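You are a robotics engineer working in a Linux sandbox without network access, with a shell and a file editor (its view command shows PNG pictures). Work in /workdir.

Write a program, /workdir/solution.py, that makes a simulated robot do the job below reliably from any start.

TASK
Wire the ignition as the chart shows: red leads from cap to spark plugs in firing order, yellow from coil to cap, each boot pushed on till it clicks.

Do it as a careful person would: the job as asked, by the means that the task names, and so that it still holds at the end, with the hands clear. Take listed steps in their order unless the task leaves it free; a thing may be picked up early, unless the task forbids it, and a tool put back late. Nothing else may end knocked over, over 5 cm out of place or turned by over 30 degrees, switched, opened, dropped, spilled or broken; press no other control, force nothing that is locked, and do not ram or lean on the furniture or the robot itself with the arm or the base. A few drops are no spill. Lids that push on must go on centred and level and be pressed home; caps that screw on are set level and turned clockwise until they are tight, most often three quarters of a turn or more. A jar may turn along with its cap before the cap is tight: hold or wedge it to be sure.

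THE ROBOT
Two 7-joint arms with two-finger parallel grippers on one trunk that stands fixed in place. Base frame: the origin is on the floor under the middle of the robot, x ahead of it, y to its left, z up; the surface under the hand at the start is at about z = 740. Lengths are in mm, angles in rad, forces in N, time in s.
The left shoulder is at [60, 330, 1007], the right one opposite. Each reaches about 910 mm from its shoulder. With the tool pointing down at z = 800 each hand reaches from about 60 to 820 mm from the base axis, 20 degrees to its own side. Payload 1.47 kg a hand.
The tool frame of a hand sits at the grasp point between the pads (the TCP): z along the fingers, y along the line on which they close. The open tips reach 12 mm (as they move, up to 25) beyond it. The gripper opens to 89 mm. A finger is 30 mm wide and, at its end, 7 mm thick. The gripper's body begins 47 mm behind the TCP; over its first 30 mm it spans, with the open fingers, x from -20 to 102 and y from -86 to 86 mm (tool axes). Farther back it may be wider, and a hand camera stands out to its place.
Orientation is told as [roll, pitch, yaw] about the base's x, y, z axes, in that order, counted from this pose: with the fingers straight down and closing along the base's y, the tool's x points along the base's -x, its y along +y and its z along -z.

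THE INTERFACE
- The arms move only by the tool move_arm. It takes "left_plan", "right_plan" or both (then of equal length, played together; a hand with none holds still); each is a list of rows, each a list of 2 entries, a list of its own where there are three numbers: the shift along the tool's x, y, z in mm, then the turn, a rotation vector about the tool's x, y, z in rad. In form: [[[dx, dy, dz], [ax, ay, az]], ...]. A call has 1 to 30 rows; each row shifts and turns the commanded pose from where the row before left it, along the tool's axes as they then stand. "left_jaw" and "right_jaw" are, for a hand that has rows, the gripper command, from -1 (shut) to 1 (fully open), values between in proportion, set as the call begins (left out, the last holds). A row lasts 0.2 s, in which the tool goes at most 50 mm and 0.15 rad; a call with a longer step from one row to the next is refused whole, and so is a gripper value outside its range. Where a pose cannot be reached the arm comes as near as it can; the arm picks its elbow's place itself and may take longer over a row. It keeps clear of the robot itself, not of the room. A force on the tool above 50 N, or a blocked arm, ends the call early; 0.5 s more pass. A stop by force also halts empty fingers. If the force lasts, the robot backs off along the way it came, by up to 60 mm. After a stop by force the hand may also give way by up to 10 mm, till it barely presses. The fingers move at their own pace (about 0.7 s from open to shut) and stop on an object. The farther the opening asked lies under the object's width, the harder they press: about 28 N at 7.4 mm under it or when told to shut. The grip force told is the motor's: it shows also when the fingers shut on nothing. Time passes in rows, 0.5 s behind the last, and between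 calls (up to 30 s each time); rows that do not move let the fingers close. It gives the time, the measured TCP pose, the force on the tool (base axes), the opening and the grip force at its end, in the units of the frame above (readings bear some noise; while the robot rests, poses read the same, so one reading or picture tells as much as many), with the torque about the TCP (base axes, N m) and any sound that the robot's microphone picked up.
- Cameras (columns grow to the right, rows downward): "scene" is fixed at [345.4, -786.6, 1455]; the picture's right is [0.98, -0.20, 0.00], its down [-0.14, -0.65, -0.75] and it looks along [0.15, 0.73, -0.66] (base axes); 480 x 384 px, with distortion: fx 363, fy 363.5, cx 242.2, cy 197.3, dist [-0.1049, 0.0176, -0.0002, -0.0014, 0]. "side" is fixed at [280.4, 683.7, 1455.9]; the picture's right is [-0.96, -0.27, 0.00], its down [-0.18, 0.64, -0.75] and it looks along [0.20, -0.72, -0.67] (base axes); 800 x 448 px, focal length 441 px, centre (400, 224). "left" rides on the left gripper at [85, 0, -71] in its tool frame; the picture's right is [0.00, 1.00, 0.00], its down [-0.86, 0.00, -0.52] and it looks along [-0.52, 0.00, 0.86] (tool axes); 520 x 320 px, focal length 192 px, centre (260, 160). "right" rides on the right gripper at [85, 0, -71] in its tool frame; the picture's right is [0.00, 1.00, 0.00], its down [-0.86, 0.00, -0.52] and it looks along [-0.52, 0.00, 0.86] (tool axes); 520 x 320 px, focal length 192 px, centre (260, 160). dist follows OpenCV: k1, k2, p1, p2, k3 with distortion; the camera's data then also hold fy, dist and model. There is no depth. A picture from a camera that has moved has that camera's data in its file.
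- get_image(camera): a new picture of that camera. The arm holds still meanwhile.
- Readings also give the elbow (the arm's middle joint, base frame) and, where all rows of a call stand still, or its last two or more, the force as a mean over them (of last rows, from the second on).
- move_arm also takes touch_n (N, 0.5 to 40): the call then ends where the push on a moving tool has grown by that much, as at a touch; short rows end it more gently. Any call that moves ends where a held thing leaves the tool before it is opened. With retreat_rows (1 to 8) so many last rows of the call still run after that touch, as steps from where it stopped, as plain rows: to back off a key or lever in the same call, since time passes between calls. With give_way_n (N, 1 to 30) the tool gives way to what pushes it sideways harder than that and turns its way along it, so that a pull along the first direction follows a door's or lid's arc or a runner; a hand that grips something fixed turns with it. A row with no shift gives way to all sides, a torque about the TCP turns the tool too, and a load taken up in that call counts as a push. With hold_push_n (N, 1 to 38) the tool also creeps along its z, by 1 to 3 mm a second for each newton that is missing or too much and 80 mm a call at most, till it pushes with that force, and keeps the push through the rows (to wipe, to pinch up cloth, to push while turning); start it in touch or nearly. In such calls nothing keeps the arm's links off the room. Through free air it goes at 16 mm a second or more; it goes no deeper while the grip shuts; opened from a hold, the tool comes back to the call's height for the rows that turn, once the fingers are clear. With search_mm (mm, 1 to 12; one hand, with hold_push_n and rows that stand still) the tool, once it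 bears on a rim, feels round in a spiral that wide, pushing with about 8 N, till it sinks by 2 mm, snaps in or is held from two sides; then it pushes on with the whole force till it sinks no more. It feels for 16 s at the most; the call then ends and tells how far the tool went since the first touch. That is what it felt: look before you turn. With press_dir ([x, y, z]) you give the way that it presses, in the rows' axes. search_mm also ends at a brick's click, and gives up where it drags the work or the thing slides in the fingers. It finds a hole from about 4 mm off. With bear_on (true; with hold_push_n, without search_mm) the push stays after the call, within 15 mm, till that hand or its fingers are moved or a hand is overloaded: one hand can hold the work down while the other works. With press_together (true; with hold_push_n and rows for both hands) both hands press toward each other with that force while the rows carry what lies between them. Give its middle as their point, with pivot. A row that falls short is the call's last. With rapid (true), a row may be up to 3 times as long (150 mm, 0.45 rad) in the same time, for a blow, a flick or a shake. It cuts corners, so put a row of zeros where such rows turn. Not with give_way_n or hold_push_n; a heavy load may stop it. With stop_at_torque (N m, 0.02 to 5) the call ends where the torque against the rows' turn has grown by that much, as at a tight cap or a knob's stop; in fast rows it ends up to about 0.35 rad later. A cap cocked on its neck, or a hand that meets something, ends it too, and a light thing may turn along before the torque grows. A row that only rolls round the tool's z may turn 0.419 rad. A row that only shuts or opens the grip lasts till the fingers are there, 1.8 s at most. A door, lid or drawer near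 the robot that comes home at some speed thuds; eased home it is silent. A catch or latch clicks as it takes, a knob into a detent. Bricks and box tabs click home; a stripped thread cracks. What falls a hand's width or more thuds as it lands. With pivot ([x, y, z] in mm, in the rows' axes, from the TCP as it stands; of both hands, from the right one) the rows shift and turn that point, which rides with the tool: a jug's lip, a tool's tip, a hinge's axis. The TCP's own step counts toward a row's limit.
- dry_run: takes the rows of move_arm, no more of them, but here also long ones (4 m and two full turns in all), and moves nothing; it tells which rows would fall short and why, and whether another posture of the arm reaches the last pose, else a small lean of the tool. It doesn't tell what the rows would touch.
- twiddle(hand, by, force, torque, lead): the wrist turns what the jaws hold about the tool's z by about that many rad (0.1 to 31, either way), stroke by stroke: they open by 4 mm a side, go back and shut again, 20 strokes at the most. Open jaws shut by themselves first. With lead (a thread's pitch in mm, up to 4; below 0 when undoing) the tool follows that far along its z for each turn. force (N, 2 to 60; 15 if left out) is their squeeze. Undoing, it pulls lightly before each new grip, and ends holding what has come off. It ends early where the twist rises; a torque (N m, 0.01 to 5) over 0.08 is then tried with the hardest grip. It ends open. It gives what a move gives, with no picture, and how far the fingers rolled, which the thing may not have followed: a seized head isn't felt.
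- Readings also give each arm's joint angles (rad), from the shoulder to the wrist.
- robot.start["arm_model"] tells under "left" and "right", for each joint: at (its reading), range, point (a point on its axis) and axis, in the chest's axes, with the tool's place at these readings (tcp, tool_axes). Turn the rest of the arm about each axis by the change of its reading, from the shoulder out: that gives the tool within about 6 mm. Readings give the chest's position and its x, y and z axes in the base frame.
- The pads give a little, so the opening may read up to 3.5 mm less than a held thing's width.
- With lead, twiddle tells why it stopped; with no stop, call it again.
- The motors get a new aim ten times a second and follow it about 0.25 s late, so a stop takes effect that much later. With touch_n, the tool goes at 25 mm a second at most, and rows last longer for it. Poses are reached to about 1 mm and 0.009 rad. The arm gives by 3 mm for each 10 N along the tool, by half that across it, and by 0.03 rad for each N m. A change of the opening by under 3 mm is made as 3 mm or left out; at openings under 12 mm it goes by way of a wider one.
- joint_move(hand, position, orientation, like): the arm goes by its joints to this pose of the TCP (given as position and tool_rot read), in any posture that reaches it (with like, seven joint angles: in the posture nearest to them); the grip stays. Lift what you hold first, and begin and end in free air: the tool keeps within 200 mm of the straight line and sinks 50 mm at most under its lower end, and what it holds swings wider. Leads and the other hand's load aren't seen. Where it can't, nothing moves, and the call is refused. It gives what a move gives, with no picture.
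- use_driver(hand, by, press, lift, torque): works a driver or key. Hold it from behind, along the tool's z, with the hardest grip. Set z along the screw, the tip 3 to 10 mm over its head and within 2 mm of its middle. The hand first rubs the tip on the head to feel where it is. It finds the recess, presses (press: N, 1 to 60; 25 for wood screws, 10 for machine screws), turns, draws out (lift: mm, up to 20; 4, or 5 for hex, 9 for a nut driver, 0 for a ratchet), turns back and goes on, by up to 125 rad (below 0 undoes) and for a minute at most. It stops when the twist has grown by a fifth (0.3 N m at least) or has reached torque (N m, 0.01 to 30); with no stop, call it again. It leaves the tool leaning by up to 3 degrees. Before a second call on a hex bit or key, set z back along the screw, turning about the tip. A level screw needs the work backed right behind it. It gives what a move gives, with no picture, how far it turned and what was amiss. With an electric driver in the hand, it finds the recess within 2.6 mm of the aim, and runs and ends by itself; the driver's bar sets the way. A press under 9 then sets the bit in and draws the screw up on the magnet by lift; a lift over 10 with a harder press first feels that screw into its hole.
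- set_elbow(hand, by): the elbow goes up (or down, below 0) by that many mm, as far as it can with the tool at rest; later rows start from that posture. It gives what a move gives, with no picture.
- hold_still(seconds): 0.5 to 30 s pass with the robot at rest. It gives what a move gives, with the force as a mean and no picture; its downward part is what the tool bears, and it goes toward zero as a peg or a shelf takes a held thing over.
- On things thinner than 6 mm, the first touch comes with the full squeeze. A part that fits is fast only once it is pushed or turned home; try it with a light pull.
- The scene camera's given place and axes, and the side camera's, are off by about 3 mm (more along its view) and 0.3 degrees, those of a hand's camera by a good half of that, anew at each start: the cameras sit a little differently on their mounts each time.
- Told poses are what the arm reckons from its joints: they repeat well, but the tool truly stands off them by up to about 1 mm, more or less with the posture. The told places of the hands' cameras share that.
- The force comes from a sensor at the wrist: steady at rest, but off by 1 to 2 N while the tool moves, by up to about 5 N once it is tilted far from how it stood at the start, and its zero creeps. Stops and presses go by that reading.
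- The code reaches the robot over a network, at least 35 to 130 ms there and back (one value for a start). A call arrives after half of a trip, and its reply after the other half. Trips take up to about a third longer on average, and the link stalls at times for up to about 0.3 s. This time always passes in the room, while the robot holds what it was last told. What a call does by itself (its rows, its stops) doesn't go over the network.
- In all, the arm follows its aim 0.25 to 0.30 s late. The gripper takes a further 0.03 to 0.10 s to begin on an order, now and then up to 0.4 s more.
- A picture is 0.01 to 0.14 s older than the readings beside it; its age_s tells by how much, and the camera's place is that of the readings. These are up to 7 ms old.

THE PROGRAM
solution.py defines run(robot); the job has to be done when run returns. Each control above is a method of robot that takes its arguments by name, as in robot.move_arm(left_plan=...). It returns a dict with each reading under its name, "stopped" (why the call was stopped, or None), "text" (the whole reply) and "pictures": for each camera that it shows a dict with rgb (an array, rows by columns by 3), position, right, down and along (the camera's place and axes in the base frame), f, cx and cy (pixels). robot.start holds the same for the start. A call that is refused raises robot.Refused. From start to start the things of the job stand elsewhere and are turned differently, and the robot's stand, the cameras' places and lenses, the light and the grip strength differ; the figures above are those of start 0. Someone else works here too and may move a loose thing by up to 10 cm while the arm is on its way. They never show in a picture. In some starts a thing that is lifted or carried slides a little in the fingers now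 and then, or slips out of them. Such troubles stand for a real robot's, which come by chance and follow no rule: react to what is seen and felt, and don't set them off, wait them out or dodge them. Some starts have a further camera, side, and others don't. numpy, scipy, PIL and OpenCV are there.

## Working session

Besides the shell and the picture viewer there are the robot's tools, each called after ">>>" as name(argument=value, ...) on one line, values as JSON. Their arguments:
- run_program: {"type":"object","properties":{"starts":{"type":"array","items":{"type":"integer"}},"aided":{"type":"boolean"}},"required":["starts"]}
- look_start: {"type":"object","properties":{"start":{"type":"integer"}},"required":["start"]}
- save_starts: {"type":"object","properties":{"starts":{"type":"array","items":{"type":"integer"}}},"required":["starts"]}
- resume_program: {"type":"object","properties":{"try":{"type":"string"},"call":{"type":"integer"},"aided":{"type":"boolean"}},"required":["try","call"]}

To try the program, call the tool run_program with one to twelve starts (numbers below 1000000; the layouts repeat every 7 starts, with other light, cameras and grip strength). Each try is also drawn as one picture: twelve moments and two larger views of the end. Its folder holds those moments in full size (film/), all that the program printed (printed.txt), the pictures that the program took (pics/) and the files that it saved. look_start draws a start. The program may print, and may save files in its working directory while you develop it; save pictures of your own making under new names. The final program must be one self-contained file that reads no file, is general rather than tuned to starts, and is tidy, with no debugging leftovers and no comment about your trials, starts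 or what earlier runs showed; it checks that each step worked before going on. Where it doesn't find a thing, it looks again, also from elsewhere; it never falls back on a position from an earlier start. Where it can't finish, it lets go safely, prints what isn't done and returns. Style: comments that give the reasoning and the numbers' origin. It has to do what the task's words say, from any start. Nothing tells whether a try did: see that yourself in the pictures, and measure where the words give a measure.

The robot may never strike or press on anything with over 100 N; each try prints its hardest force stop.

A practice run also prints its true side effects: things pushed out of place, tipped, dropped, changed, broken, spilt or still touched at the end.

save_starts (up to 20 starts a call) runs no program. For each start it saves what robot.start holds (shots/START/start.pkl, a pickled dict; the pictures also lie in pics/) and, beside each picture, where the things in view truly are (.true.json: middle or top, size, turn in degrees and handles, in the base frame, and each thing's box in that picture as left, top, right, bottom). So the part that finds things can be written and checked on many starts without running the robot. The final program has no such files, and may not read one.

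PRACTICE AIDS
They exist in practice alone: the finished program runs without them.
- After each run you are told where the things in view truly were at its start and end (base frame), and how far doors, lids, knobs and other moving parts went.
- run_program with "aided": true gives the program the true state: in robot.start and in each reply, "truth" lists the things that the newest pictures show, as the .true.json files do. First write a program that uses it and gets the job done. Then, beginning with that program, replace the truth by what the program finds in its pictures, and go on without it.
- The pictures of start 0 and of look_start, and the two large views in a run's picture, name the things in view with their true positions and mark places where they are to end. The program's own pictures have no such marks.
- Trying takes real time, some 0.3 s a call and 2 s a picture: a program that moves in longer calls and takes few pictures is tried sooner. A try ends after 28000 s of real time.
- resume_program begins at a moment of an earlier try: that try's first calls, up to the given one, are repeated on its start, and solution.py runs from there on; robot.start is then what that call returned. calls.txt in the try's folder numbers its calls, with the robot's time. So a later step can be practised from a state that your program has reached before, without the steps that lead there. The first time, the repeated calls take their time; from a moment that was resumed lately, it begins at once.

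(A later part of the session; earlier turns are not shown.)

```bash
cd /workdir; cat src/d_hands.py
```

```text
# ---------------------------------------------------------------------------------- the hands

# A pose is (x, y, z, yaw, lean, roll) of the TCP. At lean 0 the fingers point down; a lean swings
# them forward, toward the yaw, with the camera on top. A roll then tips the hand to its right.
SIDE = {'left': 1.0, 'right': -1.0}
FLIP = np.diag([1.0, -1, -1])                   # the tool's axes at yaw, lean and roll 0
TOLD_ZERO = np.diag([-1.0, 1, -1])              # and at the robot's own zero
OPEN = 30.0                 # for looking and letting go
ROUND_BOOT = 25.0           # 3 mm to spare on each side, so slim between neighbours
ROUND_CABLE = 15.0
FULL_GAP = 88.8
TIP_Z, TIP_HALF = 24.5, 15.0                    # end and half width of a nearly shut finger

# Boxes round the hand at that opening, in the tool's frame: pads, fingers, knuckles (two), body,
# camera, the box under the body, wrist.
HAND_BOXES = np.array([
    [(-15, -22, 10), (15, 22, 25)], [(-17, -29, -22), (17, 29, 10)], [(-20, -48, -34), (20, 48, -22)],
    [(-22, -62, -47), (22, 62, -34)], [(-38, -62, -170), (38, 62, -47)], [(30, -22, -135), (108, 22, -65)],
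    [(-60, -25, -125), (-35, 25, -90)], [(-48, -48, -320), (48, 48, -170)]], float)


def jaw_for(gap):
    return 2 * gap / FULL_GAP - 1


def make_pose(position, yaw, lean, roll=0.0):
    return np.array([*position, yaw, lean, roll], float)


def moved(pose, shift, turn=0.0):
    return pose + make_pose(shift, turn, 0)


def tool_axes(pose):
    return Rotation.from_euler('ZXY', [pose[3], pose[5], -pose[4]], degrees=True).as_matrix() @ FLIP


def between(poses, step, turn):
    """Poses along the straight legs through these, the first left out, in steps no larger than given.
    Each entry may also hold a pose for each hand; the two then keep in step."""
    result = []
    for a, b in zip(poses, poses[1:]):
        count = np.linalg.norm(np.reshape(b - a, (-1, 2, 3)), axis=2) / [step, turn]
        result += list(np.linspace(a, b, int(np.ceil(max(count.max(), 1))) + 1)[1:])
    return result


def hand_meets(points, poses, margin=5.0):
    """Whether the hand comes this near to any of the points on its way through the poses."""
    for pose in between([poses[0], *poses], 20.0, 10.0):
        local = (points[np.linalg.norm(points - pose[:3], axis=1) < 330, None] - pose[:3]) @ tool_axes(pose)
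        if np.any(np.all((local > HAND_BOXES[:, 0] - margin) & (local < HAND_BOXES[:, 1] + margin), -1)):
            return True
    return False


def looking_at(spot, yaw, height, lean):
    """The pose that has the camera this high over the table and the spot 50 rows over its middle."""
    ahead = height * np.tan(np.radians(lean - 31.0 + 14.5))    # the camera looks 31 degrees under the fingers
    pose = make_pose((*(spot - ahead * heading(yaw))[:2], TABLE_Z + height), yaw, lean)
    return moved(pose, -tool_axes(pose) @ [85.0, 0, -71.0])


class Arm:
    """Foresees how an arm follows a route. The robot takes each row with the least joint motion, so
    the posture at the outset decides whether a joint runs into its limit or the wrist flips over."""

    # Postures for a hand over the table at yaw 0, with the elbow swung from far in to far out.
    POSTURES = np.linspace([-0.1, -0.9, 0.5, 2.4, 0.3, 1.2, 0.2], [2.2, -1.3, -0.6, 2.3, -1.1, 2.0, 1.5], 8)

    def __init__(self, start, hand):
        model, chest, origin = start['arm_model'][hand], np.array(start['chest axes']), start['chest position']
        self.zero, self.limits = np.array(model['at']), np.transpose(model['range'])
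        self.points, self.axes = model['point'] @ chest + origin, unit(model['axis'] @ chest)
        self.tcp, self.tool = model['tcp'] @ chest + origin, (model['tool_axes'] @ chest).T

    def toward(self, joints, pose):
        """One Newton step for each of these postures. Also gives how far each was off, and its elbow."""
        turn, shift, points, axes = np.eye(3)[None], np.zeros((len(joints), 3)), [], []
        for point, axis, angle in zip(self.points, self.axes, (joints - self.zero).T):
            points.append(turn @ point + shift)
            axes.append(np.broadcast_to(turn @ axis, shift.shape))
            turn = turn @ Rotation.from_rotvec(np.outer(angle, axis)).as_matrix()
            shift = points[-1] - turn @ point
        tcp, points, axes = turn @ self.tcp + shift, np.stack(points, 1), np.stack(axes, 1)
        twist = Rotation.from_matrix(tool_axes(pose) @ np.swapaxes(turn @ self.tool, 1, 2)).as_rotvec()
        error = np.hstack([(pose[:3] - tcp) / 1000, twist])[..., None]
        rates = np.concatenate([np.cross(axes, tcp[:, None] - points) / 1000, axes], 2)
        change = rates @ np.linalg.solve(np.swapaxes(rates, 1, 2) @ rates + 1e-5 * np.eye(6), error)
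        return np.clip(joints + change[..., 0], *self.limits), np.linalg.norm(pose[:3] - tcp, axis=1), points[:, 3]

    def postures(self, pose):
        joints = self.POSTURES
        for _ in range(8):
            joints = self.toward(joints, pose)[0]
        return joints

    def margins(self, joints, poses):
        """For each posture at the first pose, the least room (rad) that is left on the way through the
        others: to a limit, to a straight elbow, and for the elbow to the trunk and the table. A straight
        wrist counts as little room, since it makes the outcome unsure."""
        least = np.full(len(joints), 0.35)      # more room than this is no better
        for pose in between(poses, 40.0, 7.5):
            joints, miss, elbow = self.toward(self.toward(joints, pose)[0], pose)
            to_limits = np.minimum(joints - self.limits[0], self.limits[1] - joints).min(1)
            elbow_room = np.minimum(np.hypot(*elbow.T[:2]) - 200, elbow[:, 2] - TABLE_Z - 180) / 200
            least = np.min([least, to_limits, joints[:, 3] - 0.6, elbow_room, 0.1 + abs(joints[:, 5]) / 3,
                            (20 - miss) / 20], axis=0)
            if least.max() <= 0:
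                break
        return least


class Hands:
    """Moves the two hands through poses and keeps the newest readings."""

    def __init__(self, robot):
        self.robot, self.reply = robot, robot.start
        self.arms = {hand: Arm(robot.start, hand) for hand in SIDE}
        self.side_shift = {hand: 0.0 for hand in SIDE}
        # The wrists start half a turn from yaw 0, each wound its own way.
        self.yaw = {'left': -170.0, 'right': 170.0}
        self.latched = False    # a boot snaps as it goes on and pops as it comes off: which was heard last

    def pose(self, hand):
        axes = Rotation.from_euler('xyz', self.reply[hand + '_tool_rot']).as_matrix() @ TOLD_ZERO
        yaw, roll, pitch = Rotation.from_matrix(axes @ FLIP).as_euler('ZXY', degrees=True)
        return make_pose(self.reply[hand + '_position'], self.yaw[hand] + wrap(yaw - self.yaw[hand]), -pitch, roll)

    def gap(self, hand):
        return self.reply[hand + '_finger_gap']

    def holds(self, hand):
        """Whether shut fingers have anything between them; the thinnest part, the cable, reads about 5 mm."""
        return self.gap(hand) > 2

    def force(self, hand):
        return np.linalg.norm(self.reply[hand + '_wrist_force'])

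    def rows(self, hand, poses):
        poses = [self.pose(hand), *poses]
        return [[((b[:3] - a[:3]) @ tool_axes(a)).tolist(),
                 Rotation.from_matrix(tool_axes(a).T @ tool_axes(b)).as_rotvec().tolist()]
                for a, b in zip(poses, poses[1:])]

    def call(self, control, **arguments):
        """One call that moves; tells whether it ran to its end."""
        try:
            self.reply = control(**arguments)
        except self.robot.Refused as refusal:
            raise Trouble(f'the robot refused: {refusal}') from refusal
        for hand in SIDE:
            self.yaw[hand] = self.pose(hand)[3]
        sound = str(self.reply.get('heard'))
        if 'snap' in sound or 'pop' in sound:
            self.latched = sound.rfind('snap') > sound.rfind('pop')
        return not self.reply['stopped']

    def move_both(self, routes, gap=None, step=45.0, **options):
        """Each hand named goes through its poses, leg by leg together. Tells whether all arrived."""
        legs = max(map(len, routes.values()))
        stations = [[self.pose(hand), *route] + [route[-1]] * (legs - len(route)) for hand, route in routes.items()]
        path = np.array(between(np.swapaxes(stations, 0, 1), step, 7.5))    # a row may turn 0.15 rad
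        if gap is not None:
            options.update({hand + '_jaw': jaw_for(gap) for hand in routes})
        for first in range(0, len(path), 20):   # under half a turn a call, so the yaw can be followed
            part = path[first:first + 20]
            if self.play(routes, part, options):
                continue
            if self.reply['stopped'] or 'touch_n' in options:
                return False
            # An arm that merely lags, with nothing pushing on it, gets a second call to catch up.
            rest = between([np.array([self.pose(hand) for hand in routes]), part[-1]], step, 7.5)
            if len(rest) > 3 or max(map(self.force, routes)) >= 8 or not self.play(routes, rest, options):
                return False
        return True

    def play(self, hands, path, options):
        """Poses are reached to 1 mm and half a degree; 4 off means that the arm is held up or at a limit."""
        plans = {hand + '_plan': self.rows(hand, poses) for hand, poses in zip(hands, np.swapaxes(path, 0, 1))}
        return (self.call(self.robot.move_arm, **plans, **options)
                and np.abs([self.pose(hand) for hand in hands] - path[-1]).max() < 4)

    def move(self, hand, *poses, **options):
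        return self.move_both({hand: poses}, **options)

    def shift(self, hand, shift, **options):
        return self.move(hand, moved(self.pose(hand), shift), **options)

    def press(self, hand, line, way, latched):
        """Pushes or pulls a boot along the line through this pose till it is latched or unlatched, and eases off.

        The catch takes 10 to 18 N, and the arm gives by 1 mm for each 2 N. It also sags by half as much, which
        would cock the boot; so each step of 3 mm takes the hand back to the line too. But the terminal may
        stand a little off that line, so the hand yields by that same 1 mm for each 2 N from the side."""
        commanded = start = self.pose(hand)
        for _ in range(12):
            now, force = self.pose(hand), np.array(self.reply[hand + '_wrist_force'])
            if self.latched == latched or self.force(hand) > 30 or (now - start)[:3] @ way > 14:
                break
            goal = moved(line, ((now - line)[:3] @ way + 3) * way + (force - (force @ way) * way) / 2)
            commanded = commanded + goal - now
            if not self.step(hand, goal):
                return
        self.step(hand, 2 * self.pose(hand) - commanded)    # else the arm would lunge on once it lets go

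    def step(self, hand, goal):
        rows = self.rows(hand, between([self.pose(hand), goal], 8.0, 3.0))
        return self.call(self.robot.move_arm, **{hand + '_plan': rows})

    def set_gap(self, hand, gap):
        self.call(self.robot.move_arm, **{hand + '_plan': [[[0, 0, 0], [0, 0, 0]]], hand + '_jaw': jaw_for(gap)})

    def posture_for(self, hand, route):
        """The joint angles, at the present pose, from which this route is best followed; None if it cannot be."""
        arm, pose = self.arms[hand], self.pose(hand)
        postures = np.vstack([self.reply[hand + '_joint angles'], arm.postures(pose)])
        margins = arm.margins(postures, [pose, *route])
        # A change of posture has to be worth its while.
        change = np.abs(postures - postures[0]).max(1).clip(0, 1.2)
        best = np.argmax(np.where(margins > 0.08, margins - 0.12 * change, -1))
        return postures[best] if margins[best] > 0.08 else None

    def take_posture(self, hand, joints):
        """Swings the elbow round; the hand has to be high over the table."""
        if joints is not None and np.abs(joints - self.reply[hand + '_joint angles']).max() > 0.1:
            with suppress(Trouble):
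                self.call(self.robot.joint_move, hand=hand, position=list(self.reply[hand + '_position']),
                          orientation=list(self.reply[hand + '_tool_rot']), like=joints.tolist())

    def picture(self, hand):
        return self.robot.get_image(camera=hand)['pictures'][hand]

    def view(self, hand):
        return View(self.picture(hand), self.side_shift[hand])
```

```bash
cd /workdir; cat src/e_plan.py
```

```text
# ---------------------------------------------------------------------------------- planning

@dataclass(eq=False)
class Grip:
    spot: np.ndarray        # the point of the lead that comes between the pads
    yaw: float
    lean: float
    boot: Boot = None       # None for a grip on the cable
    slanted: bool = False   # come in along the fingers, not from straight above
    raised: bool = False    # stop at the boot's middle, over any cable that lies beside it
    refuge: 'Grip' = None   # where to let go if the work fails, unless that is where it was taken

    @cached_property
    def pose(self):
        """The fingers' lowest corner (at lean 0, their end) stands at the spot, just off the table.
        On the thin cable it has to be right on the table to get under its middle."""
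        a = np.radians(self.lean)
        ahead = TIP_Z * np.sin(a) - TIP_HALF * np.cos(a) * (self.lean > 0)
        clearance = 2 * CABLE_RADIUS if self.raised else 1.5 if self.boot else 0.0
        height = TIP_Z * np.cos(a) + TIP_HALF * np.sin(a) + clearance
        return make_pose((*(self.spot - ahead * heading(self.yaw))[:2], TABLE_Z + height), self.yaw, self.lean)

    def above(self, height):
        way = -tool_axes(self.pose)[:, 2] if self.slanted else UP
        return moved(self.pose, way * height / way[2])

    @property
    def opening(self):
        return ROUND_BOOT if self.boot else ROUND_CABLE

    @property
    def lookout(self):
        return looking_at(self.spot, self.yaw, 270.0, np.clip(self.lean - 15.0, 0.0, 25.0))

    @property
    def route(self):
        return [self.lookout, self.above(100.0 - 50 * self.slanted), self.pose]

    @property
    def footprint(self):
        """Where the open fingers come within 15 mm of the table, low enough to land on a lead."""
        a, half = np.radians(self.lean), self.opening / 2 + 6
        back = front = TIP_HALF
        if self.lean:
            back, front = 14 * np.tan(a), min(2 * TIP_HALF * np.cos(a), 14 / np.tan(a))
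        places = grid(np.linspace(-back - 20 * self.slanted, front, 7), np.linspace(-half, half, 8))
        return self.spot + places[:, :1] * heading(self.yaw) + places[:, 1:] * heading(self.yaw + 90)

    @property
    def mouth(self):
        """The held boot's mouth in the tool's frame. The fingers centre it, and lift it by 0.7 mm as they shut."""
        ahead = (self.boot.mouth - self.pose[:3]) @ heading(self.yaw)
        return (ahead * heading(self.yaw) + (self.boot.middle[2] + 0.7 - self.pose[2]) * UP) @ tool_axes(self.pose)

    def carrying(self, place, yaw, roll=0.0):
        """The pose that has the held boot level, with its mouth at this place."""
        pose = make_pose(place, yaw, self.lean, roll)
        return moved(pose, -tool_axes(pose) @ self.mouth)


class Hook(Grip):
    """No hold at all: the shut fingers reach in under the terminals, come down behind a cable and rake it out."""

    # How far in (x) their corner gets along the panel (y), measured by touch: least at the cap and the coil.
    REACH = {-345: 70, -320: 28, -115: 28, -60: 44, 0: 22, 65: 56, 85: 46, 130: 22, 190: 62}

    @property
    def route(self):
        """In over the cable, which stands up to 13 mm high near a boot, and down behind it."""
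        return [moved(self.pose, height * UP - back * heading(self.yaw))
                for back, height in ((80, 120), (80, 18), (8, 18), (0, 13), (0, 0))]


# How a boot is held for pushing on: the lean, and how far behind the mouth the fingers' corner is.
# The pads stay behind the part that takes the terminal, and the lean keeps the camera off the panel.
# With the yellow lead it is less: the two hands then clear each other, and the knuckles the red cables.
WORK_GRIP = {('red', 'short'): (30.0, 38.0), ('red', 'long'): (30.0, 43.0), ('yellow', 'short'): (15.0, 49.0)}


def work_grip(colour, boot):
    lean, behind = WORK_GRIP[colour, boot.kind]
    return Grip(boot.mouth - behind * heading(boot.yaw), boot.yaw, lean, boot)


@dataclass(eq=False)
class Berth:
    """Where a boot is to lie until its turn: its middle, and the way its cable leaves it."""
    name: tuple
    place: np.ndarray
    way: float

    def miss(self, point):
        """How far a point is off: the way of the cable, and to either side."""
        return (point - self.place) @ heading(self.way), abs((point - self.place) @ heading(self.way + 90))


def span(colour):
    """A straight lead's length between the middles of its boots."""
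    return CABLE_LENGTH[colour] + 50.0


def rolled(pose, share=1.0):
    """Tips a raised hand back toward the trunk, which lets it reach farther across. The lead that it
    holds, 16 mm beyond the TCP, only turns about its own axis."""
    tipped = pose - make_pose((0, 0, 0), 0, 0, 55 * share * np.sin(np.radians(pose[3])))
    return moved(tipped, 16 * (tool_axes(pose) - tool_axes(tipped))[:, 2])


def drag_routes(pose, shift, turn):
    """From a grip up over the other boots (19 mm high) and down again: straight, or round the panel's corner."""
    end = moved(pose, shift, turn)
    return [[moved(pose, 6 * UP), moved(pose, corner + 28 * UP, turn / 3), moved(end, 28 * UP), moved(end, 2 * UP)]
            for corner in (shift / 3, shift * ([1, 0, 0] if shift[0] < 0 else [0, 1, 0]))]


class Planner:
    """Knows from one survey what is in the way, where the leads should wait, and how to get them there.

    Finished red leads hang in loops between the cap and the last plug. So the loose ones wait side by
    side in lanes that run through under those loops, with a boot showing on either side. From there a
    short boot goes straight to the cap and hardly stirs the rest. The yellow lead waits off to the left.

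    A lead that is near its lane is dragged there. One that is far off or crossed by another is lifted
    till it hangs free, and laid down anew: dragged, it would take the others along.
    """

    # In the panel's frame. The last lane leaves room for the hand's 62 mm half width before the terminals.
    LAST_LANE, SHORT_Y, LONG_Y = -90.0, 100.0, -440.0
    YELLOW_WAITING = (-205.0, 455.0, 0.0), (160.0, 365.0, 0.0)
    YELLOW_READY = (-170.0, 430.0, 0.0), (-212.0, 60.0, 0.0)        # where the right hand reaches its near end
    # For the free boot of a lead that has its other one on the cap: in its reach, behind the lanes in use.
    FREE_END = (-85.0, -405.0, 0.0), 112.0
    HANG = 546.0            # from this height a red lead clears the table by 45 mm, the yellow one the panel too

    def __init__(self, scene, leads, panel, sockets, history, failures):
        """history holds the kind and the berth's name for each move since the last boot went on."""
        self.panel, self.table = panel, scene.table
        self.tries = Counter(name for _, name in history)
        self.last_move = {lane: kind for kind, (lane, _) in history}
        # Once the work is stuck, the finished loops are left to the fingers' touch, and nudges are allowed.
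        self.stuck = failures >= 2 or max(self.tries.values(), default=0) >= 4
        self.leads = sorted(leads, key=lambda lead: (lead.colour == 'red', panel.local(lead.path)[:, 0].mean()))
        self.solid = panel.world(np.vstack([grid(*[np.linspace(a, b, int((b - a) / 12) + 2) for a, b in box.T])
                                            for box in panel.solids(sockets)]))
        # The cable of a seated boot leaves it level and has sunk to the table after some 170 mm.
        run = np.arange(0, 150, 10.0)[:, None]
        self.arches = np.reshape([s.rear(panel) - run * panel.axes[0] - (run / 170) ** 2 * (s.tip[2] - TABLE_Z) * UP
                                  for s in sockets if s.filled], (-1, 3))
        # Colour that belongs to no loose lead is the loop of a finished one; rubber may be a missed boot.
        front, right, left = self.table
        spots = grid(np.arange(front + 12, scene.far, 4.0), np.arange(right, left, 4.0), [TABLE_Z + 5])
        spots = spots[self.distances(spots, [part for lead in leads for part in (lead.path, lead.rubber)]) > 10]
        shown = scene.sample(spots, nearest=True)
        self.stray_cable = spots[(np.maximum(shown['red'], shown['yellow']) > 0.6) & (not self.stuck)]
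        self.stray_rubber = spots[scene.sample(spots)['dark'] > 0.9]
        self.reds_done = all(socket.filled for socket in sockets if socket.colour == 'red')
        first = panel.local(np.array([front + 42, panel.origin[1], TABLE_Z]))[0]
        self.lanes = [self.lane(k, (x, self.SHORT_Y, 0), (x, self.LONG_Y, 0))
                      for k, x in enumerate(np.linspace(first, self.LAST_LANE, 4))]
        self.yellow_lane = self.lane('yellow', *self.YELLOW_READY if self.reds_done else self.YELLOW_WAITING)
        self.berths = dict(self.assign_berths())

    # ------------------------------------------------------------------ where things lie and belong

    def lane(self, name, left, right):
        """The two berths of a lane."""
        left, right = self.panel.world([left, right])
        return (Berth((name, 'left'), left, float(yaw_of(right - left))),
                Berth((name, 'right'), right, float(yaw_of(left - right))))

    def assign_berths(self):
        """The loose red leads keep their order from front to back, in the lanes nearest to them."""
        reds = [lead for lead in self.leads if lead.colour == 'red' and lead.anchor is None]
        lanes = min(itertools.combinations(self.lanes, len(reds)),
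                    key=lambda lanes: sum(left.miss(lead.path.mean(0))[1] ** 2 for lead, (left, _) in zip(reds, lanes)))
        for lead in self.leads:
            for boot in lead.boots:
                if lead.anchor is not None:
                    place, way = self.FREE_END
                    yield boot, Berth((lead.colour, 'free end'), self.panel.world(place), self.panel.yaw + way)
                elif lead.colour == 'red':
                    yield boot, lanes[reds.index(lead)][boot.kind == 'long']
                else:
                    yield boot, self.yellow_lane[int(boot.middle[1] < lead.path[:, 1].mean())]

    @staticmethod
    def distances(points, parts):
        """How far, seen from above, each point is from the nearest of these sets of points."""
        return cKDTree(np.vstack([*parts, np.full(3, 1e4)])[:, :2]).query(points[:, :2])[0]

    def room(self, points, lead):
        """How far each point is from the cables and from the boots of all but this lead."""
        others = [other for other in self.leads if other is not lead]
        return (self.distances(points, [other.path for other in others] + [self.stray_cable]),
                self.distances(points, [other.rubber for other in others] + [self.stray_rubber]))

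    def loose_gap(self, points, lead=None):
        """How near the other loose leads come to these points."""
        paths = [other.path for other in self.leads if other is not lead and other.anchor is None]
        return self.distances(points, paths).min()

    def lane_room(self, berth, colour, lead=None):
        return self.loose_gap(berth.place + np.outer(np.arange(-60, span(colour) + 60, 8), heading(berth.way)), lead)

    def vacant_berth(self, socket):
        """Where to lay a boot that is taken off this socket: for a red one a free lane, well off the table's edge."""
        if socket.colour == 'yellow':
            return self.yellow_lane[socket.hand == 'right']
        berths = [self.lanes[k][socket.boot == 'long'] for k in (2, 3, 1, 0)]
        return max(berths, key=lambda berth: min(self.lane_room(berth, 'red'), 25))

    def refuge(self, grip):
        """Where to lay the short boot of a loose red lead that did not go on. The far end has been drawn in by
        up to 70 mm, and that slack would bow out over the table's edge. So it is pulled taut, behind the front lane."""
        berth = self.lanes[max(self.berths[grip.boot].name[0], 1)][0]
        return replace(grip, spot=berth.place - 70 * heading(berth.way), yaw=wrap(berth.way + 180))

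    def is_free(self, grip, lead):
        """Whether the hand can come down to this grip. A finger is thicker at a boot's height than at its end."""
        cables, boots = self.room(grip.footprint, lead)
        clear = boots.min() > 6 if grip.raised else boots.min() > 10 and cables.min() > 6
        return clear and grip.spot[0] > self.table[0] + 5 and not hand_meets(self.solid, grip.route)

    def is_behind_lanes(self, point, by=15.0):
        return self.panel.local(point)[0] > self.LAST_LANE + by

    def waits(self, lead):
        return lead.colour == 'yellow' and lead.anchor is None and not self.reds_done

    def lies_well(self, lead, boot):
        """Whether a boot is near its berth, off the table's edge, and could be taken for pushing on.
        Till its turn the yellow lead only has to be out of the way; its far end may be out of sight."""
        if self.waits(lead):
            points = np.vstack([lead.path[:30], lead.rubber])
            return self.panel.local(points)[:, 1].min() > self.SHORT_Y + 130 and points[:, 0].min() > self.table[0]
        inward, across = self.berths[boot].miss(boot.middle)
        return (abs(inward) < 40 and across < 50 and boot.middle[0] > self.table[0] + 28
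                and len(lead.boots) + bool(lead.anchor) == 2 and self.is_free(work_grip(lead.colour, boot), lead))

    def is_astray(self, lead):
        """Whether a loose lead is partly hidden, crossed, turned round, far off its lane or in under the terminals."""
        misses = np.array([self.berths[boot].miss(boot.middle) for boot in lead.boots])
        return lead.anchor is None and (
            len(lead.boots) < 2 or self.loose_gap(lead.path, lead) < 5 or np.any(misses > [400, 55])
            or any(self.is_behind_lanes(boot.middle, 30) for boot in lead.boots))

    def chores(self):
        """The boots of loose leads that should be moved, each with its lead, lane by lane. Mere pulls along
        a lane come later, since boots that lie abreast are harder to grip; and last come the boots that have
        had their share of moves."""
        found = []
        for rank, lead in enumerate(self.leads):
            for boot in lead.boots if lead.anchor is None else ():
                berth, well = self.berths[boot], self.lies_well(lead, boot)
                inward, across = berth.miss(boot.middle)
                if not well or (inward > 25 or across > 11) and not self.waits(lead):
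                    # A boot well off its lane goes before the pull on the other end, which would draw it in.
                    order = self.tries[berth.name] // (1 if well else 4), across <= 11, rank, across <= 25, -inward
                    found.append((order, lead, boot))
        return [chore[1:] for chore in sorted(found, key=lambda chore: chore[0])]

    # ------------------------------------------------------------------ how to move them

    def moves(self, lead, boot, forced):
        """Ways to bring a boot toward its berth, the best first: (kind, grip, poses).
        Forced moves are for a boot that nothing else helps; they may disturb the other leads."""
        astray = self.is_astray(lead)
        if astray and not forced and self.lane_room(self.goal(lead, boot), lead.colour, lead) < 15:
            return
        lifts = self.lifts(lead) if astray or forced and lead.anchor is None else ()
        drags = self.drags(lead, boot, forced)
        nudges = self.nudges(boot) if forced and self.stuck else ()
        # A lead that has just landed askew would land the same way again.
        lift_first = astray and self.last_move.get(self.berths[boot].name[0]) != 'lift'
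        for kind, grip, route in itertools.chain(*(lifts, drags) if lift_first else (drags, lifts), nudges):
            # A cable in the air gives way to the fingers; a rake goes in under the terminals on purpose.
            obstacles = [self.solid] * (kind != 'rake') + [self.arches] * (kind == 'rake' or not forced)
            if not hand_meets(np.vstack(obstacles), grip.route + route + [moved(route[-1], 140 * UP)]):
                yield kind, grip, route

    def goal(self, lead, boot):
        """Where a lifted boot goes. Either yellow one may go to the left, where the hand then has it by the edge."""
        return self.yellow_lane[0] if lead.colour == 'yellow' else self.berths[boot]

    def holds(self, lead, boot):
        """Grips to move this boot by: each with its distance from the boot along the lead, and the way
        in which the lead runs on from there."""
        def on_boot(held):
            places = 4.0, BOOT_LENGTH[held.kind] / 2 - 4        # at its middle, or by its mouth
            for raised, along, turn in itertools.product((False, True), places, (0, 180)):
                yield Grip(held.middle + along * heading(held.yaw), wrap(held.yaw + turn), 0.0, held, raised=raised)
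            yield Grip(held.middle - 5 * heading(held.yaw), held.yaw, 55.0, held)
            yield Grip(held.middle, wrap(held.yaw + 180), 55.0, held, slanted=True)

        for grip in on_boot(boot):
            yield grip, (boot.middle - grip.spot) @ heading(boot.yaw), boot.yaw + 180
        path = lead.path if boot is lead.boots[0] else lead.path[::-1]
        # A lone boot's trace is only sure near that boot.
        for i in range(2, len(path) - 2 if len(lead.boots) == 2 else 20, 2):
            distance, way = BOOT_LENGTH[boot.kind] / 2 + i * Scene.STEP, float(yaw_of(path[i + 2] - path[i - 2]))
            for turn in (0, 180) if 4 <= i < len(path) - 4 else ():     # clear of the lead's own boots
                yield Grip(path[i], wrap(way + turn), 0.0), distance, way
            along_panel = abs(heading(way) @ self.panel.axes[1]) > 0.7
            if along_panel and self.is_behind_lanes(boot.middle) and self.is_behind_lanes(path[i]):
                # The fingers' slanting underside meets the cable 11 mm from their corner.
                yield Hook(path[i] + 13 * self.panel.axes[0], self.panel.yaw, 58.0), distance, way
        to_other = CABLE_LENGTH[lead.colour] + BOOT_LENGTH[boot.kind] / 2
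        for other in lead.boots:
            for grip in on_boot(other) if other is not boot else ():
                yield grip, to_other + np.linalg.norm(grip.spot - other.rear), other.yaw

    @staticmethod
    def rank(hold):
        """Grips on or near the boot are best. A rake is less exact, so it ranks like one 100 mm farther off."""
        grip, distance, *_ = hold
        return max(distance, 20) + 30 * grip.raised + 100 * isinstance(grip, Hook)

    def drags(self, lead, boot, forced):
        for grip, distance, way in sorted(self.holds(lead, boot), key=self.rank):
            if isinstance(grip, Hook):
                yield from (('rake', grip, route) for route in self.rake_routes(grip, lead, forced))
            elif not self.waits(lead):
                shift, turn = self.drag_step(grip, distance, way, lead, boot)
                worth_it = max(np.linalg.norm(shift), abs(turn) * (distance < 100)) > 5 + distance / 15
                if worth_it and self.is_free(grip, lead):
                    yield from (('drag', grip, route) for route in drag_routes(grip.pose, shift, turn))

    def drag_step(self, grip, distance, way, lead, boot):
        """The shift and turn that take the gripped part to its own place in the lane.

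        The cable is stiff and the boots roll, so the lead follows much like a rod. But a long stretch
        that is pushed bows out to either side; the part then only goes sideways."""
        berth = self.berths[boot]
        shift = (berth.place + distance * heading(berth.way) - grip.spot) * [1, 1, 0]
        along = shift @ heading(berth.way)
        if lead.anchor is None and (distance if along < 0 else span(lead.colour) - distance) > 130:
            shift -= along * heading(berth.way)
        return shift, float(np.clip(wrap(berth.way - way), -100, 100))

    def rake_routes(self, hook, lead, forced):
        """The stroke out to the last lane. Unless it is forced, it stops short of other leads, and is only
        made where the fingers get well behind the cable."""
        x, y, _ = self.panel.local(hook.spot)
        if x > np.interp(y, *zip(*Hook.REACH.items())) + 7 * forced:
            return []
        strokes = np.arange(10.0, x - self.LAST_LANE - 8, 4.0)
        room = np.minimum(*self.room(hook.spot - np.outer(strokes + 12, self.panel.axes[0]), lead))
        strokes = strokes[forced | (np.minimum.accumulate(room) > 22)]
        return [[moved(hook.pose, -strokes[-1] * self.panel.axes[0])]] if len(strokes) >= 4 else []

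    @staticmethod
    def nudges(boot):
        """Where boots lie too close for a finger between them, the shut fingers push one back by its mouth,
        till the other sticks out by more than its length."""
        for turn in (0, 180):
            grip = Grip(boot.mouth + (TIP_HALF + 12) * heading(boot.yaw), wrap(boot.yaw + turn), 0.0, boot)
            yield 'nudge', grip, [moved(grip.pose, -80 * heading(boot.yaw))]

    def lifts(self, lead):
        """The hand rises toward the lead's far end, so that it peels the lead off the table."""
        holds = [(*hold, boot) for boot in lead.boots for hold in self.holds(lead, boot)]
        for grip, distance, way, boot in sorted(holds, key=self.rank):
            if distance < span(lead.colour) / 2 and not isinstance(grip, Hook) and self.is_free(grip, lead):
                far = next((other.middle for other in lead.boots if other is not boot), grip.spot)
                peel = [moved(grip.pose, 30 * UP), self.hanging(moved(grip.pose, 0.6 * (far - grip.spot)))]
                for route in self.layings(grip, distance, way, self.goal(lead, boot), lead.colour):
                    yield 'lift', grip, peel + route

    def hanging(self, pose):
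        """Over this pose, high enough for a lead to hang free, and between the table's edge and the terminals."""
        x, y, _ = self.panel.local(pose[:3])
        return rolled(make_pose(self.panel.world((np.clip(x, -170, self.LAST_LANE), y, self.HANG)), *pose[3:]))

    def layings(self, grip, distance, way, berth, colour):
        """Routes that lay a hanging lead down in its lane; for an arm that cannot reach across, farther out along it.

        From a level hand the stiff cable arcs some 160 mm outward and hangs 70 mm less than its length. Its
        far boot is set on the table first. The hand then comes down the lane, keeping the cable just taut."""
        # A lead that has to be turned round swings by the side away from the panel.
        turn = (berth.way - self.panel.yaw) % 360 - (way - self.panel.yaw) % 360
        turn = wrap(turn) if abs(turn) > 200 else turn
        along, tail = heading(berth.way), span(colour) - distance
        for short_by in (0, 60, 120, 180) if colour == 'red' else (0,):
            end = replace(grip, spot=berth.place + (distance - short_by) * along, yaw=grip.yaw + turn).pose
            yield [self.hanging(moved(end, (tail - 180) * along)),
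                   rolled(moved(end, (tail - 130) * along + (tail - 70) * UP)),
                   rolled(moved(end, tail * (0.42 * along + 0.58 * UP)), 0.5),
                   moved(end, 28 * UP), moved(end, 2 * UP)]

    def boot_layings(self, grip, berth, colour):
        """The same for a lead that is held by a boot as for pushing on."""
        return self.layings(grip, (grip.boot.middle - grip.spot) @ heading(grip.yaw), grip.yaw + 180, berth, colour)
```

```bash
cd /workdir; cat src/f_job.py
```

```text
# ---------------------------------------------------------------------------------- the job

def parked(hand):
    """Out of the other hand's way and over nothing."""
    return make_pose((330, 540 * SIDE[hand], 1000), 0, 30)


def other_hand(hand):
    return 'right' if hand == 'left' else 'left'


class Job:
    MAX_ROUNDS = 70         # ten boots and a dozen moves of leads, with ample room for second tries
    PATIENCE = 30           # moves in a row, after which any lead that can be gripped will do
    HIGH = TABLE_Z + 150    # a boot is carried at this height, over the loops of the finished leads

    def __init__(self, robot):
        self.hands = Hands(robot)
        self.panel = self.table = self.planner = None
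        self.sockets, self.leads = [], []
        self.free_end = {}              # socket -> where the boot meant for it was last seen
        self.carried = {}               # hand -> the grip by which it has lifted a boot
        self.deeds = []                 # the grips and goals tried since the last boot went on
        self.moves = []                 # and the moves: the kind, and the name of the berth
        self.failures = 0               # in a row; they vary the viewpoint and the choices

    # ------------------------------------------------------------------ looking

    def find_panel(self):
        """Spots the panel from above, then fits it in two close pictures from each hand."""
        hands = self.hands
        for x, y, lean in ((370, 170, 42), (400, 260, 48), (340, 120, 34), (420, 330, 38)):
            hands.move_both({hand: [make_pose((x, y * side, 1090), 0, lean)] for hand, side in SIDE.items()}, gap=OPEN)
            far = [hands.view(hand) for hand in SIDE]
            guess = spot_panel(far)
            if guess is None:
                continue
            self.table, views = find_table(far), []
            # Before the coil and the cap for the left hand, before the plugs for the right.
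            for hand, ys in (('left', (65, -15)), ('right', (-115, -195))):
                hands.move(other_hand(hand), parked(other_hand(hand)))
                pictures = []
                for spot, lean in (((-105, ys[0], 175), 45), ((-90, ys[1], 115), 60)):
                    hands.move(hand, make_pose(guess.world(spot), guess.yaw, lean))
                    pictures.append(hands.picture(hand))
                hands.side_shift[hand] = camera_side_shift(pictures)
                views += [View(picture, hands.side_shift[hand]) for picture in pictures]
                hands.shift(hand, 110 * UP)
            self.panel = fit_panel(guess, views)
            if self.panel is not None:
                self.panel.origin[2] = TABLE_Z          # it stands on the table; the fit's height was slack only
                self.sockets = self.panel.sockets()
                return
        raise Trouble('the trainer was not found')

    def survey(self):
        """Looks down on the whole table with both hands; after a failure, from somewhere else."""
        x, y = ((355, 170), (375, 260), (340, 130), (385, 210))[self.failures % 4]
        self.hands.move_both({hand: [make_pose((x, y * side, 1090), 0, 22)] for hand, side in SIDE.items()}, gap=OPEN)
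        scene = Scene([self.hands.view(hand) for hand in SIDE], self.panel, self.sockets, self.table)
        for socket in self.sockets:
            if socket.filled and scene.shows_empty(socket, self.panel):
                print('A boot has come off the', socket.name)
                socket.filled = False
        self.leads = self.open_leads(scene)
        self.planner = Planner(scene, self.leads, self.panel, self.sockets, self.moves, self.failures)

    def open_leads(self, scene):
        """The leads in the scene that still have a boot to be put on."""
        loose = {colour: sum(s.colour == colour and not s.filled and not s.mate.filled for s in self.sockets) // 2
                 for colour in CABLE_LENGTH}
        found = scene.find_leads(loose, self.leads)
        leads = [lead for lead in found if len(lead.boots) == 2]

        def add_lone(colour, kinds, last=None, anchor=None):
            lone = [lead for lead in found if lead.colour == colour and lead.boots[0].kind in kinds
                    and not any(boot.covers(lead.boots[0].middle) for other in leads for boot in other.boots)]
            strayed = [0 if last is None else np.linalg.norm(lead.boots[0].middle - last) for lead in lone]
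            if lone:
                leads.append(lone[np.argmin([lead.cost + way / 10 for lead, way in zip(lone, strayed)])])
                leads[-1].anchor = anchor

        # A lead with one end seated shows as a lone boot: the one nearest to where that boot last lay.
        for socket in self.sockets:
            if socket.mate.filled and not socket.filled:
                add_lone(socket.colour, [socket.boot], self.free_end.get(socket), socket.mate)
        # Any loose lead that is still missing has one end out of sight.
        for colour, count in loose.items():
            for _ in range(count - sum(lead.colour == colour and lead.anchor is None for lead in leads)):
                add_lone(colour, BOOT_LENGTH)
        self.free_end.update({lead.anchor.mate: lead.boots[0].middle for lead in leads if lead.anchor})
        return leads

    def look_again(self, grip, lead, hand):
        """The grip as a close picture shows it. The lead may have been moved since the survey."""
        scene = Scene([self.hands.view(hand)], self.panel, self.sockets, self.table)
        if grip.boot is None:
            steps = grid(np.arange(-6, 6.1, 0.5), [-10.0, -5, 0, 5, 10])
            middles = grip.spot + steps[:, :1] * heading(grip.yaw + 90)
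            lines = middles[:, None] + heading(grip.yaw + steps[:, 1:]) * np.arange(-16, 17, 4)[:, None]
            cover = scene.sample(lines)[lead.colour].mean(1)
            if cover.max() < 0.7:
                raise Trouble('the cable is no longer where it was')
            across, turn = steps[cover > 0.95 * cover.max()].mean(0)
            return replace(grip, spot=grip.spot + across * heading(grip.yaw + 90), yaw=grip.yaw + turn)
        old = grip.boot
        boot = scene.fit_boot(old.kind, old.middle, old.yaw, reach=8.0)
        if boot.fit < min(0.3, 0.8 * old.fit) or boot.cable[lead.colour] < 0.4 * old.cable[lead.colour]:
            raise Trouble('the boot is no longer where it was')
        spot = boot.middle + ((grip.spot - old.middle) @ heading(old.yaw)) * heading(boot.yaw)
        return replace(grip, spot=spot, yaw=grip.yaw + wrap(boot.yaw - old.yaw), boot=boot)

    # ------------------------------------------------------------------ handling

    def travel(self, routes, **options):
        if not self.hands.move_both(routes, **options):
            raise Trouble(self.hands.reply['stopped'] or 'an arm fell short of its goal')
        if not all(map(self.hands.holds, self.carried)):
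            raise Trouble('a lead has slipped out of the fingers')

    def take(self, hand, grip, lead):
        """Looks closely, comes down round the lead and shuts the fingers. Gives the grip as made."""
        hands = self.hands
        grip = self.look_again(grip, lead, hand)
        self.travel({hand: [grip.route[1], grip.above(24.0)]}, step=30.0, gap=grip.opening)
        hands.move(hand, grip.pose, step=5.0, touch_n=8)
        if hands.pose(hand)[2] > grip.pose[2] + 2.5:
            hands.move(hand, grip.route[1])
            raise Trouble('a finger landed on something')
        hands.set_gap(hand, 0)
        # The rubber gives: a boot reads 13 to 19 mm, a cable about 5.
        if not (10 < hands.gap(hand) < 21.5 if grip.boot else 2 < hands.gap(hand) < 9):
            hands.set_gap(hand, OPEN)
            hands.move(hand, grip.route[1])
            raise Trouble('the fingers did not shut on the lead alone')
        grip.pose = hands.pose(hand)
        return grip

    def let_go(self, hand):
        self.hands.set_gap(hand, OPEN)
        out = self.way_out(self.hands.pose(hand))[0]
        self.hands.move(hand, out, moved(out, 95 * UP))

    def drag(self, hand, grip, lead, route):
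        """A lead slides with under 1 N. The hand lets go where it meets more than would pull a boot off."""
        grip = self.take(hand, grip, lead)
        self.hands.move(hand, moved(grip.pose, 6 * UP), *route[1:], step=10.0, touch_n=7)
        self.let_go(hand)

    def lift(self, hand, grip, lead, route):
        grip = self.carried[hand] = self.take(hand, grip, lead)
        self.lay_anew(hand, [moved(grip.pose, 30 * UP), *route[1:]])

    def lay_anew(self, hand, route):
        """Raises the held lead in two legs, feeling for a snag, and lays it down. Where the arm falls short
        of a pose, the lead only lands less neatly."""
        for leg, pose in enumerate(route[:-1]):
            self.hands.move(hand, pose, **{'step': 10.0, 'touch_n': 9} if leg < 2 else {'step': 18.0})
            if self.hands.reply['stopped']:
                raise Trouble(self.hands.reply['stopped'])
        self.hands.move(hand, route[-1], step=8.0, touch_n=7)
        del self.carried[hand]
        self.let_go(hand)

    def rake(self, hand, hook, lead, route):
        """The fingers feel their way in and down; the next survey tells whether the cable came along."""
        hands = self.hands
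        _, low, near, over, down = hook.route
        self.travel({hand: [moved(low, 25 * UP)]}, step=20.0, gap=0)
        hands.move(hand, low, near, over, step=8.0, touch_n=5)
        hands.shift(hand, (down - over)[:3] - 2 * self.panel.axes[0], step=4.0, touch_n=5)
        height = max(hands.pose(hand)[2] - down[2], 0) + 0.8
        hands.move(hand, moved(route[-1], height * UP), step=8.0, touch_n=12)
        hands.move(hand, moved(route[-1], 20 * UP), moved(route[-1], 140 * UP), step=30.0)

    def nudge(self, hand, grip, lead, route):
        self.travel({hand: [grip.route[1], grip.above(24.0)]}, step=30.0, gap=0)
        self.hands.move(hand, grip.pose, *route, step=6.0, touch_n=6)
        self.hands.shift(hand, 140 * UP)

    def at_socket(self, grip, socket, depth):
        """The pose that has the held boot this far on the terminal."""
        return grip.carrying(socket.tip + depth * self.panel.axes[0], self.panel.yaw, socket.roll)

    def carry_route(self, pose, grip, socket):
        """From this pose up, round to the socket's line, and down before it."""
        stand = self.at_socket(grip, socket, -socket.stand_off)
        way_up = np.cos(np.radians(socket.roll)) * UP - np.sin(np.radians(socket.roll)) * self.panel.axes[1]
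        over = moved(stand, way_up * max(self.HIGH - stand[2], 2.5 * socket.roll, 0) / way_up[2])
        lifted = pose + 0.15 * (over - pose)
        return [make_pose((*lifted[:2], over[2]), *lifted[3:]), over, stand]

    def waiting_route(self, grip):
        """For the yellow lead's second boot while the first goes on the coil: over the red loops, clear of
        the other hand, and turned so that the cable between the two makes an easy arc."""
        wait = grip.carrying(self.panel.world((-150, -100, 150)), self.panel.yaw - 60)
        return [make_pose((*grip.pose[:2], self.HIGH), grip.yaw, grip.lean), wait, wait]

    def plug(self, lead, tasks):
        """Takes a boot with each hand named, then brings them to their sockets one after the other.
        tasks gives the grip and the socket for each hand."""
        hands = self.hands
        for hand, (grip, socket) in tasks.items():
            if lead.colour == 'red' and lead.anchor is None:
                grip.refuge = self.planner.refuge(grip)
            self.travel({hand: [grip.lookout]})
            self.carried[hand] = self.take(hand, grip, lead)
        self.travel({hand: [moved(grip.pose, 30 * UP)] for hand, grip in self.carried.items()}, step=12.0)
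        for hand, (_, socket) in tasks.items():
            grip = self.carried[hand]
            routes = {other: self.waiting_route(held) for other, held in self.carried.items()}
            routes[hand] = self.carry_route(hands.pose(hand), grip, socket)
            self.travel({other: route[:2] for other, route in routes.items()}, step=25.0)
            self.travel({hand: routes[hand][2:]}, step=12.0)
            self.push_on(hand, grip, socket)
            socket.filled = True
            ends = [boot.middle for boot in lead.boots]
            self.free_end[socket.mate] = max(ends, key=lambda end: np.linalg.norm(end - grip.boot.middle))
            self.withdraw(hand)

    def push_on(self, hand, grip, socket):
        """Pushes the held boot on till it clicks. A first, light push tells the bore from the rim."""
        hands, inward, depth = self.hands, self.panel.axes[0], BOOT_DEPTH[socket.boot]
        hands.latched = False
        # The bore takes the terminal from 3 mm off. A boot pivots up or down between the pads, hardly sideways.
        for across, up in ((0, 0), (0, -3), (0, 3), (3, 0), (-3, 0), (0, -6), (0, 6)):
            aim = moved(self.at_socket(grip, socket, 0.0), across * self.panel.axes[1] + up * UP)
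            self.travel({hand: [moved(aim, -10 * inward)]}, step=20.0)
            hands.move(hand, moved(aim, (depth + 8) * inward), step=5.0, touch_n=8)
            if hands.reply['stopped'] and (hands.pose(hand) - aim)[:3] @ inward > 0.4 * depth:
                hands.press(hand, aim, inward, latched=True)
            if hands.latched:
                return
            hands.move(hand, moved(aim, -10 * inward), step=8.0)
        hands.move(hand, *self.carry_route(hands.pose(hand), grip, socket)[:0:-1], step=15.0)
        raise Trouble(f'the boot did not go on the {socket.name}')

    def take_back(self, socket):
        """Pulls a boot off again and lays its lead down anew. That brings the other end into the open,
        also from among the finished loops or from over the table's edge."""
        hands, berth, outward = self.hands, self.planner.vacant_berth(socket), -self.panel.axes[0]
        laid = Boot(socket.boot, berth.place + BOOT_RADIUS[socket.boot] * UP, wrap(berth.way + 180), 1.0, {})
        grip = work_grip(socket.colour, laid)
        seat = self.at_socket(grip, socket, BOOT_DEPTH[socket.boot])
        # The cable may pull the boot askew. So the fingers come down astride the cable and slide over the cone.
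        astride = moved(seat, 0.6 * BOOT_LENGTH[socket.boot] * outward)
        way_in = [*self.way_out(astride)[::-1], astride, seat]
        way_up = self.carry_route(grip.pose, grip, socket)[:0:-1]
        way_up.append(self.planner.hanging(way_up[-1]))
        layings = self.planner.boot_layings(grip, berth, socket.colour)
        for laying, hand in itertools.product(layings, (socket.hand, other_hand(socket.hand))):
            if self.set_out({hand: way_in + way_up + laying}):
                break
        else:
            raise Trouble(f'the boot on the {socket.name} is out of reach')
        self.travel({hand: way_in[1:2]}, gap=ROUND_BOOT)
        hands.move(hand, astride, seat, step=5.0, touch_n=8)
        hands.latched = True
        if np.linalg.norm((hands.pose(hand) - seat)[:3]) < 4:
            hands.set_gap(hand, 0)
            hands.press(hand, seat, outward, latched=False)
        self.carried[hand] = grip
        if hands.latched:
            self.withdraw(hand)
            raise Trouble(f'the boot did not come off the {socket.name}')
        socket.filled = False
        self.moves = [('lift', berth.name)]
        self.travel({hand: way_up[:1]}, step=12.0)
        self.lay_anew(hand, way_up[1:] + laying)

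    @staticmethod
    def way_out(seat):
        """Straight back along the fingers, between the neighbouring boots, and then up."""
        out = moved(seat, -45 * tool_axes(seat)[:, 2])
        return [out, moved(out, 70 * UP - 30 * heading(seat[3]))]

    def withdraw(self, hand):
        del self.carried[hand]
        self.hands.set_gap(hand, ROUND_BOOT)
        self.hands.move(hand, *self.way_out(self.hands.pose(hand)), step=25.0)
        if self.carried:
            self.travel({hand: [parked(hand)]})

    def clear_hands(self):
        """Brings the hands up. What is still held is laid down, after an empty hand has made room for that."""
        hands, planner = self.hands, self.planner
        lost = [hand for hand in self.carried if not hands.holds(hand)]
        self.carried = {hand: grip for hand, grip in self.carried.items() if hand not in lost}
        for hand in SIDE:
            if hand not in self.carried and hands.pose(hand)[2] < self.HIGH + 10:
                self.let_go(hand)
            if hand not in self.carried and self.carried:
                hands.move(hand, parked(hand))
        if self.carried and lost:
            # The yellow lead's lost end may hang over the table's edge, and would draw the rest after it.
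            (hand, grip), = self.carried.items()
            laying = next(planner.boot_layings(grip, planner.yellow_lane[hand == 'right'], 'yellow'))
            self.lay_anew(hand, [moved(hands.pose(hand), 60 * UP), planner.hanging(hands.pose(hand)), *laying])
        elif self.carried:
            self.lay_back()

    def lay_back(self):
        """Lays the carried boots down, to be gripped anew: one may have swivelled between the pads."""
        hands, routes = self.hands, {}
        homes = {hand: (grip.refuge or grip).pose for hand, grip in self.carried.items()}
        self.carried = {}
        for hand, home in homes.items():
            now = hands.pose(hand)
            rise = min(np.linalg.norm(now[:2] - home[:2]), self.HIGH - home[2])
            lifted = moved(now, max(home[2] + rise - now[2], 0) * UP)
            routes[hand] = [lifted, moved(home, rise * UP), moved(home, 20 * UP)]
        if hands.move_both(routes, step=25.0):
            for hand, home in homes.items():
                hands.move(hand, moved(home, 2 * UP), step=6.0, touch_n=6)
        for hand in homes:
            self.let_go(hand)

    # ------------------------------------------------------------------ choosing

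    def set_out(self, routes):
        """Readies the arms for these routes, sends the first hand on its way and parks an idle one.
        Declines what is out of reach, and what has twice been done before to no avail."""
        deed = np.hstack([[100 * SIDE[hand], *route[2], *route[-1]] for hand, route in routes.items()])
        if sum(len(old) == len(deed) and np.abs(old - deed).max() < 8 for old in self.deeds) >= 2:
            return False
        postures = {hand: self.hands.posture_for(hand, route) for hand, route in routes.items()}
        if any(joints is None for joints in postures.values()):
            return False
        self.deeds.append(deed)
        for hand in SIDE:
            joints = postures[hand] if hand in routes else self.hands.posture_for(hand, [parked(hand)])
            self.hands.take_posture(hand, joints)
        self.travel({hand: routes.get(hand, [parked(hand)])[:1] for hand in SIDE}, gap=OPEN)
        return True

    def try_move(self, chores, forced=False):
        """Makes the first move that can be made for one of these boots, if there is one."""
        for lead, boot in chores:
            for kind, grip, route in self.planner.moves(lead, boot, forced):
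                for hand in sorted(SIDE, key=lambda hand: -SIDE[hand] * (grip.spot[1] + route[-1][1])):
                    if self.set_out({hand: grip.route + route}):
                        self.moves.append((kind, self.planner.berths[boot].name))
                        getattr(self, kind)(hand, grip, lead, route)
                        return True
        return False

    def try_plug(self, socket, lead):
        """Takes this lead to the socket, if it can be gripped. The yellow one is too short to stay on the
        table with one end seated: it would spring out over the edge. So each hand takes one of its boots."""
        if lead.colour == 'yellow' and lead.anchor is None:
            right, left = (work_grip(lead.colour, boot) for boot in sorted(lead.boots, key=lambda boot: boot.middle[1]))
            options = [{'left': (left, socket), 'right': (right, socket.mate)}]
        else:
            options = [{hand: (work_grip(lead.colour, boot), socket)} for boot in lead.boots if boot.kind == socket.boot
                       for hand in (socket.hand, other_hand(socket.hand))]
        for tasks in options:
            routes = {}
            for hand, (grip, goal) in tasks.items():
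                route = grip.route + (self.waiting_route(grip) if routes else [])
                deepest = self.at_socket(grip, goal, BOOT_DEPTH[goal.boot] + 10)
                routes[hand] = route + self.carry_route(route[-1], grip, goal) + [deepest]
            if all(self.planner.is_free(grip, lead) for grip, _ in tasks.values()) and self.set_out(routes):
                self.plug(lead, tasks)
                self.moves.clear()
                self.deeds.clear()
                return True
        return False

    def round(self, socket):
        """One deed toward filling this socket."""
        planner, anchor = self.planner, socket.mate if socket.mate.filled else None
        # The lead nearest the panel goes first: its loop then hangs behind those that still wait.
        choices = [lead for lead in planner.leads[::-1] if lead.anchor is anchor and lead.colour == socket.colour]
        chores = planner.chores()
        amiss = [chore for chore in chores if not planner.lies_well(*chore)]
        if anchor is None and amiss and len(self.moves) < self.PATIENCE:
            if self.try_move(chores) or self.try_move(amiss, forced=True):
                return
        if any(self.try_plug(socket, lead) for lead in choices if anchor or len(lead.boots) == 2):
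            return
        # A red lead's free end may be dragged to a better place; the yellow lead is too stiff to stay there.
        movable = anchor is None or socket.colour == 'red' and len(self.moves) < 3
        own = [(lead, boot) for lead in choices for boot in lead.boots]
        if movable and self.try_move(own, forced=anchor is None):
            return
        # No boot is pulled off again before a second look.
        if anchor is None or not self.failures:
            raise Trouble(f'the lead for the {socket.name} ' + ('cannot be gripped' if own else 'is not to be seen'))
        self.take_back(anchor)

    def work(self):
        self.find_panel()
        for _ in range(self.MAX_ROUNDS):
            try:
                if self.failures:
                    self.clear_hands()
                self.survey()
                socket = next((socket for socket in self.sockets if not socket.filled), None)
                if socket is None:
                    return
                self.round(socket)
                self.failures = 0
            except Trouble as trouble:
                self.failures += 1
                if self.failures > 7:
                    raise
                print('Trying again:', trouble)
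        raise Trouble('too many tries')


def run(robot):
    job = Job(robot)
    try:
        job.work()
    except Trouble as trouble:
        print('Giving up:', trouble)
    with suppress(Trouble):
        job.clear_hands()
        job.hands.move_both({hand: [parked(hand)] for hand in SIDE})
    if not job.sockets:
        print('Not done: no lead is fitted')
    for socket in job.sockets:
        if not socket.filled:
            print('Not done: no boot on the', socket.name)
```

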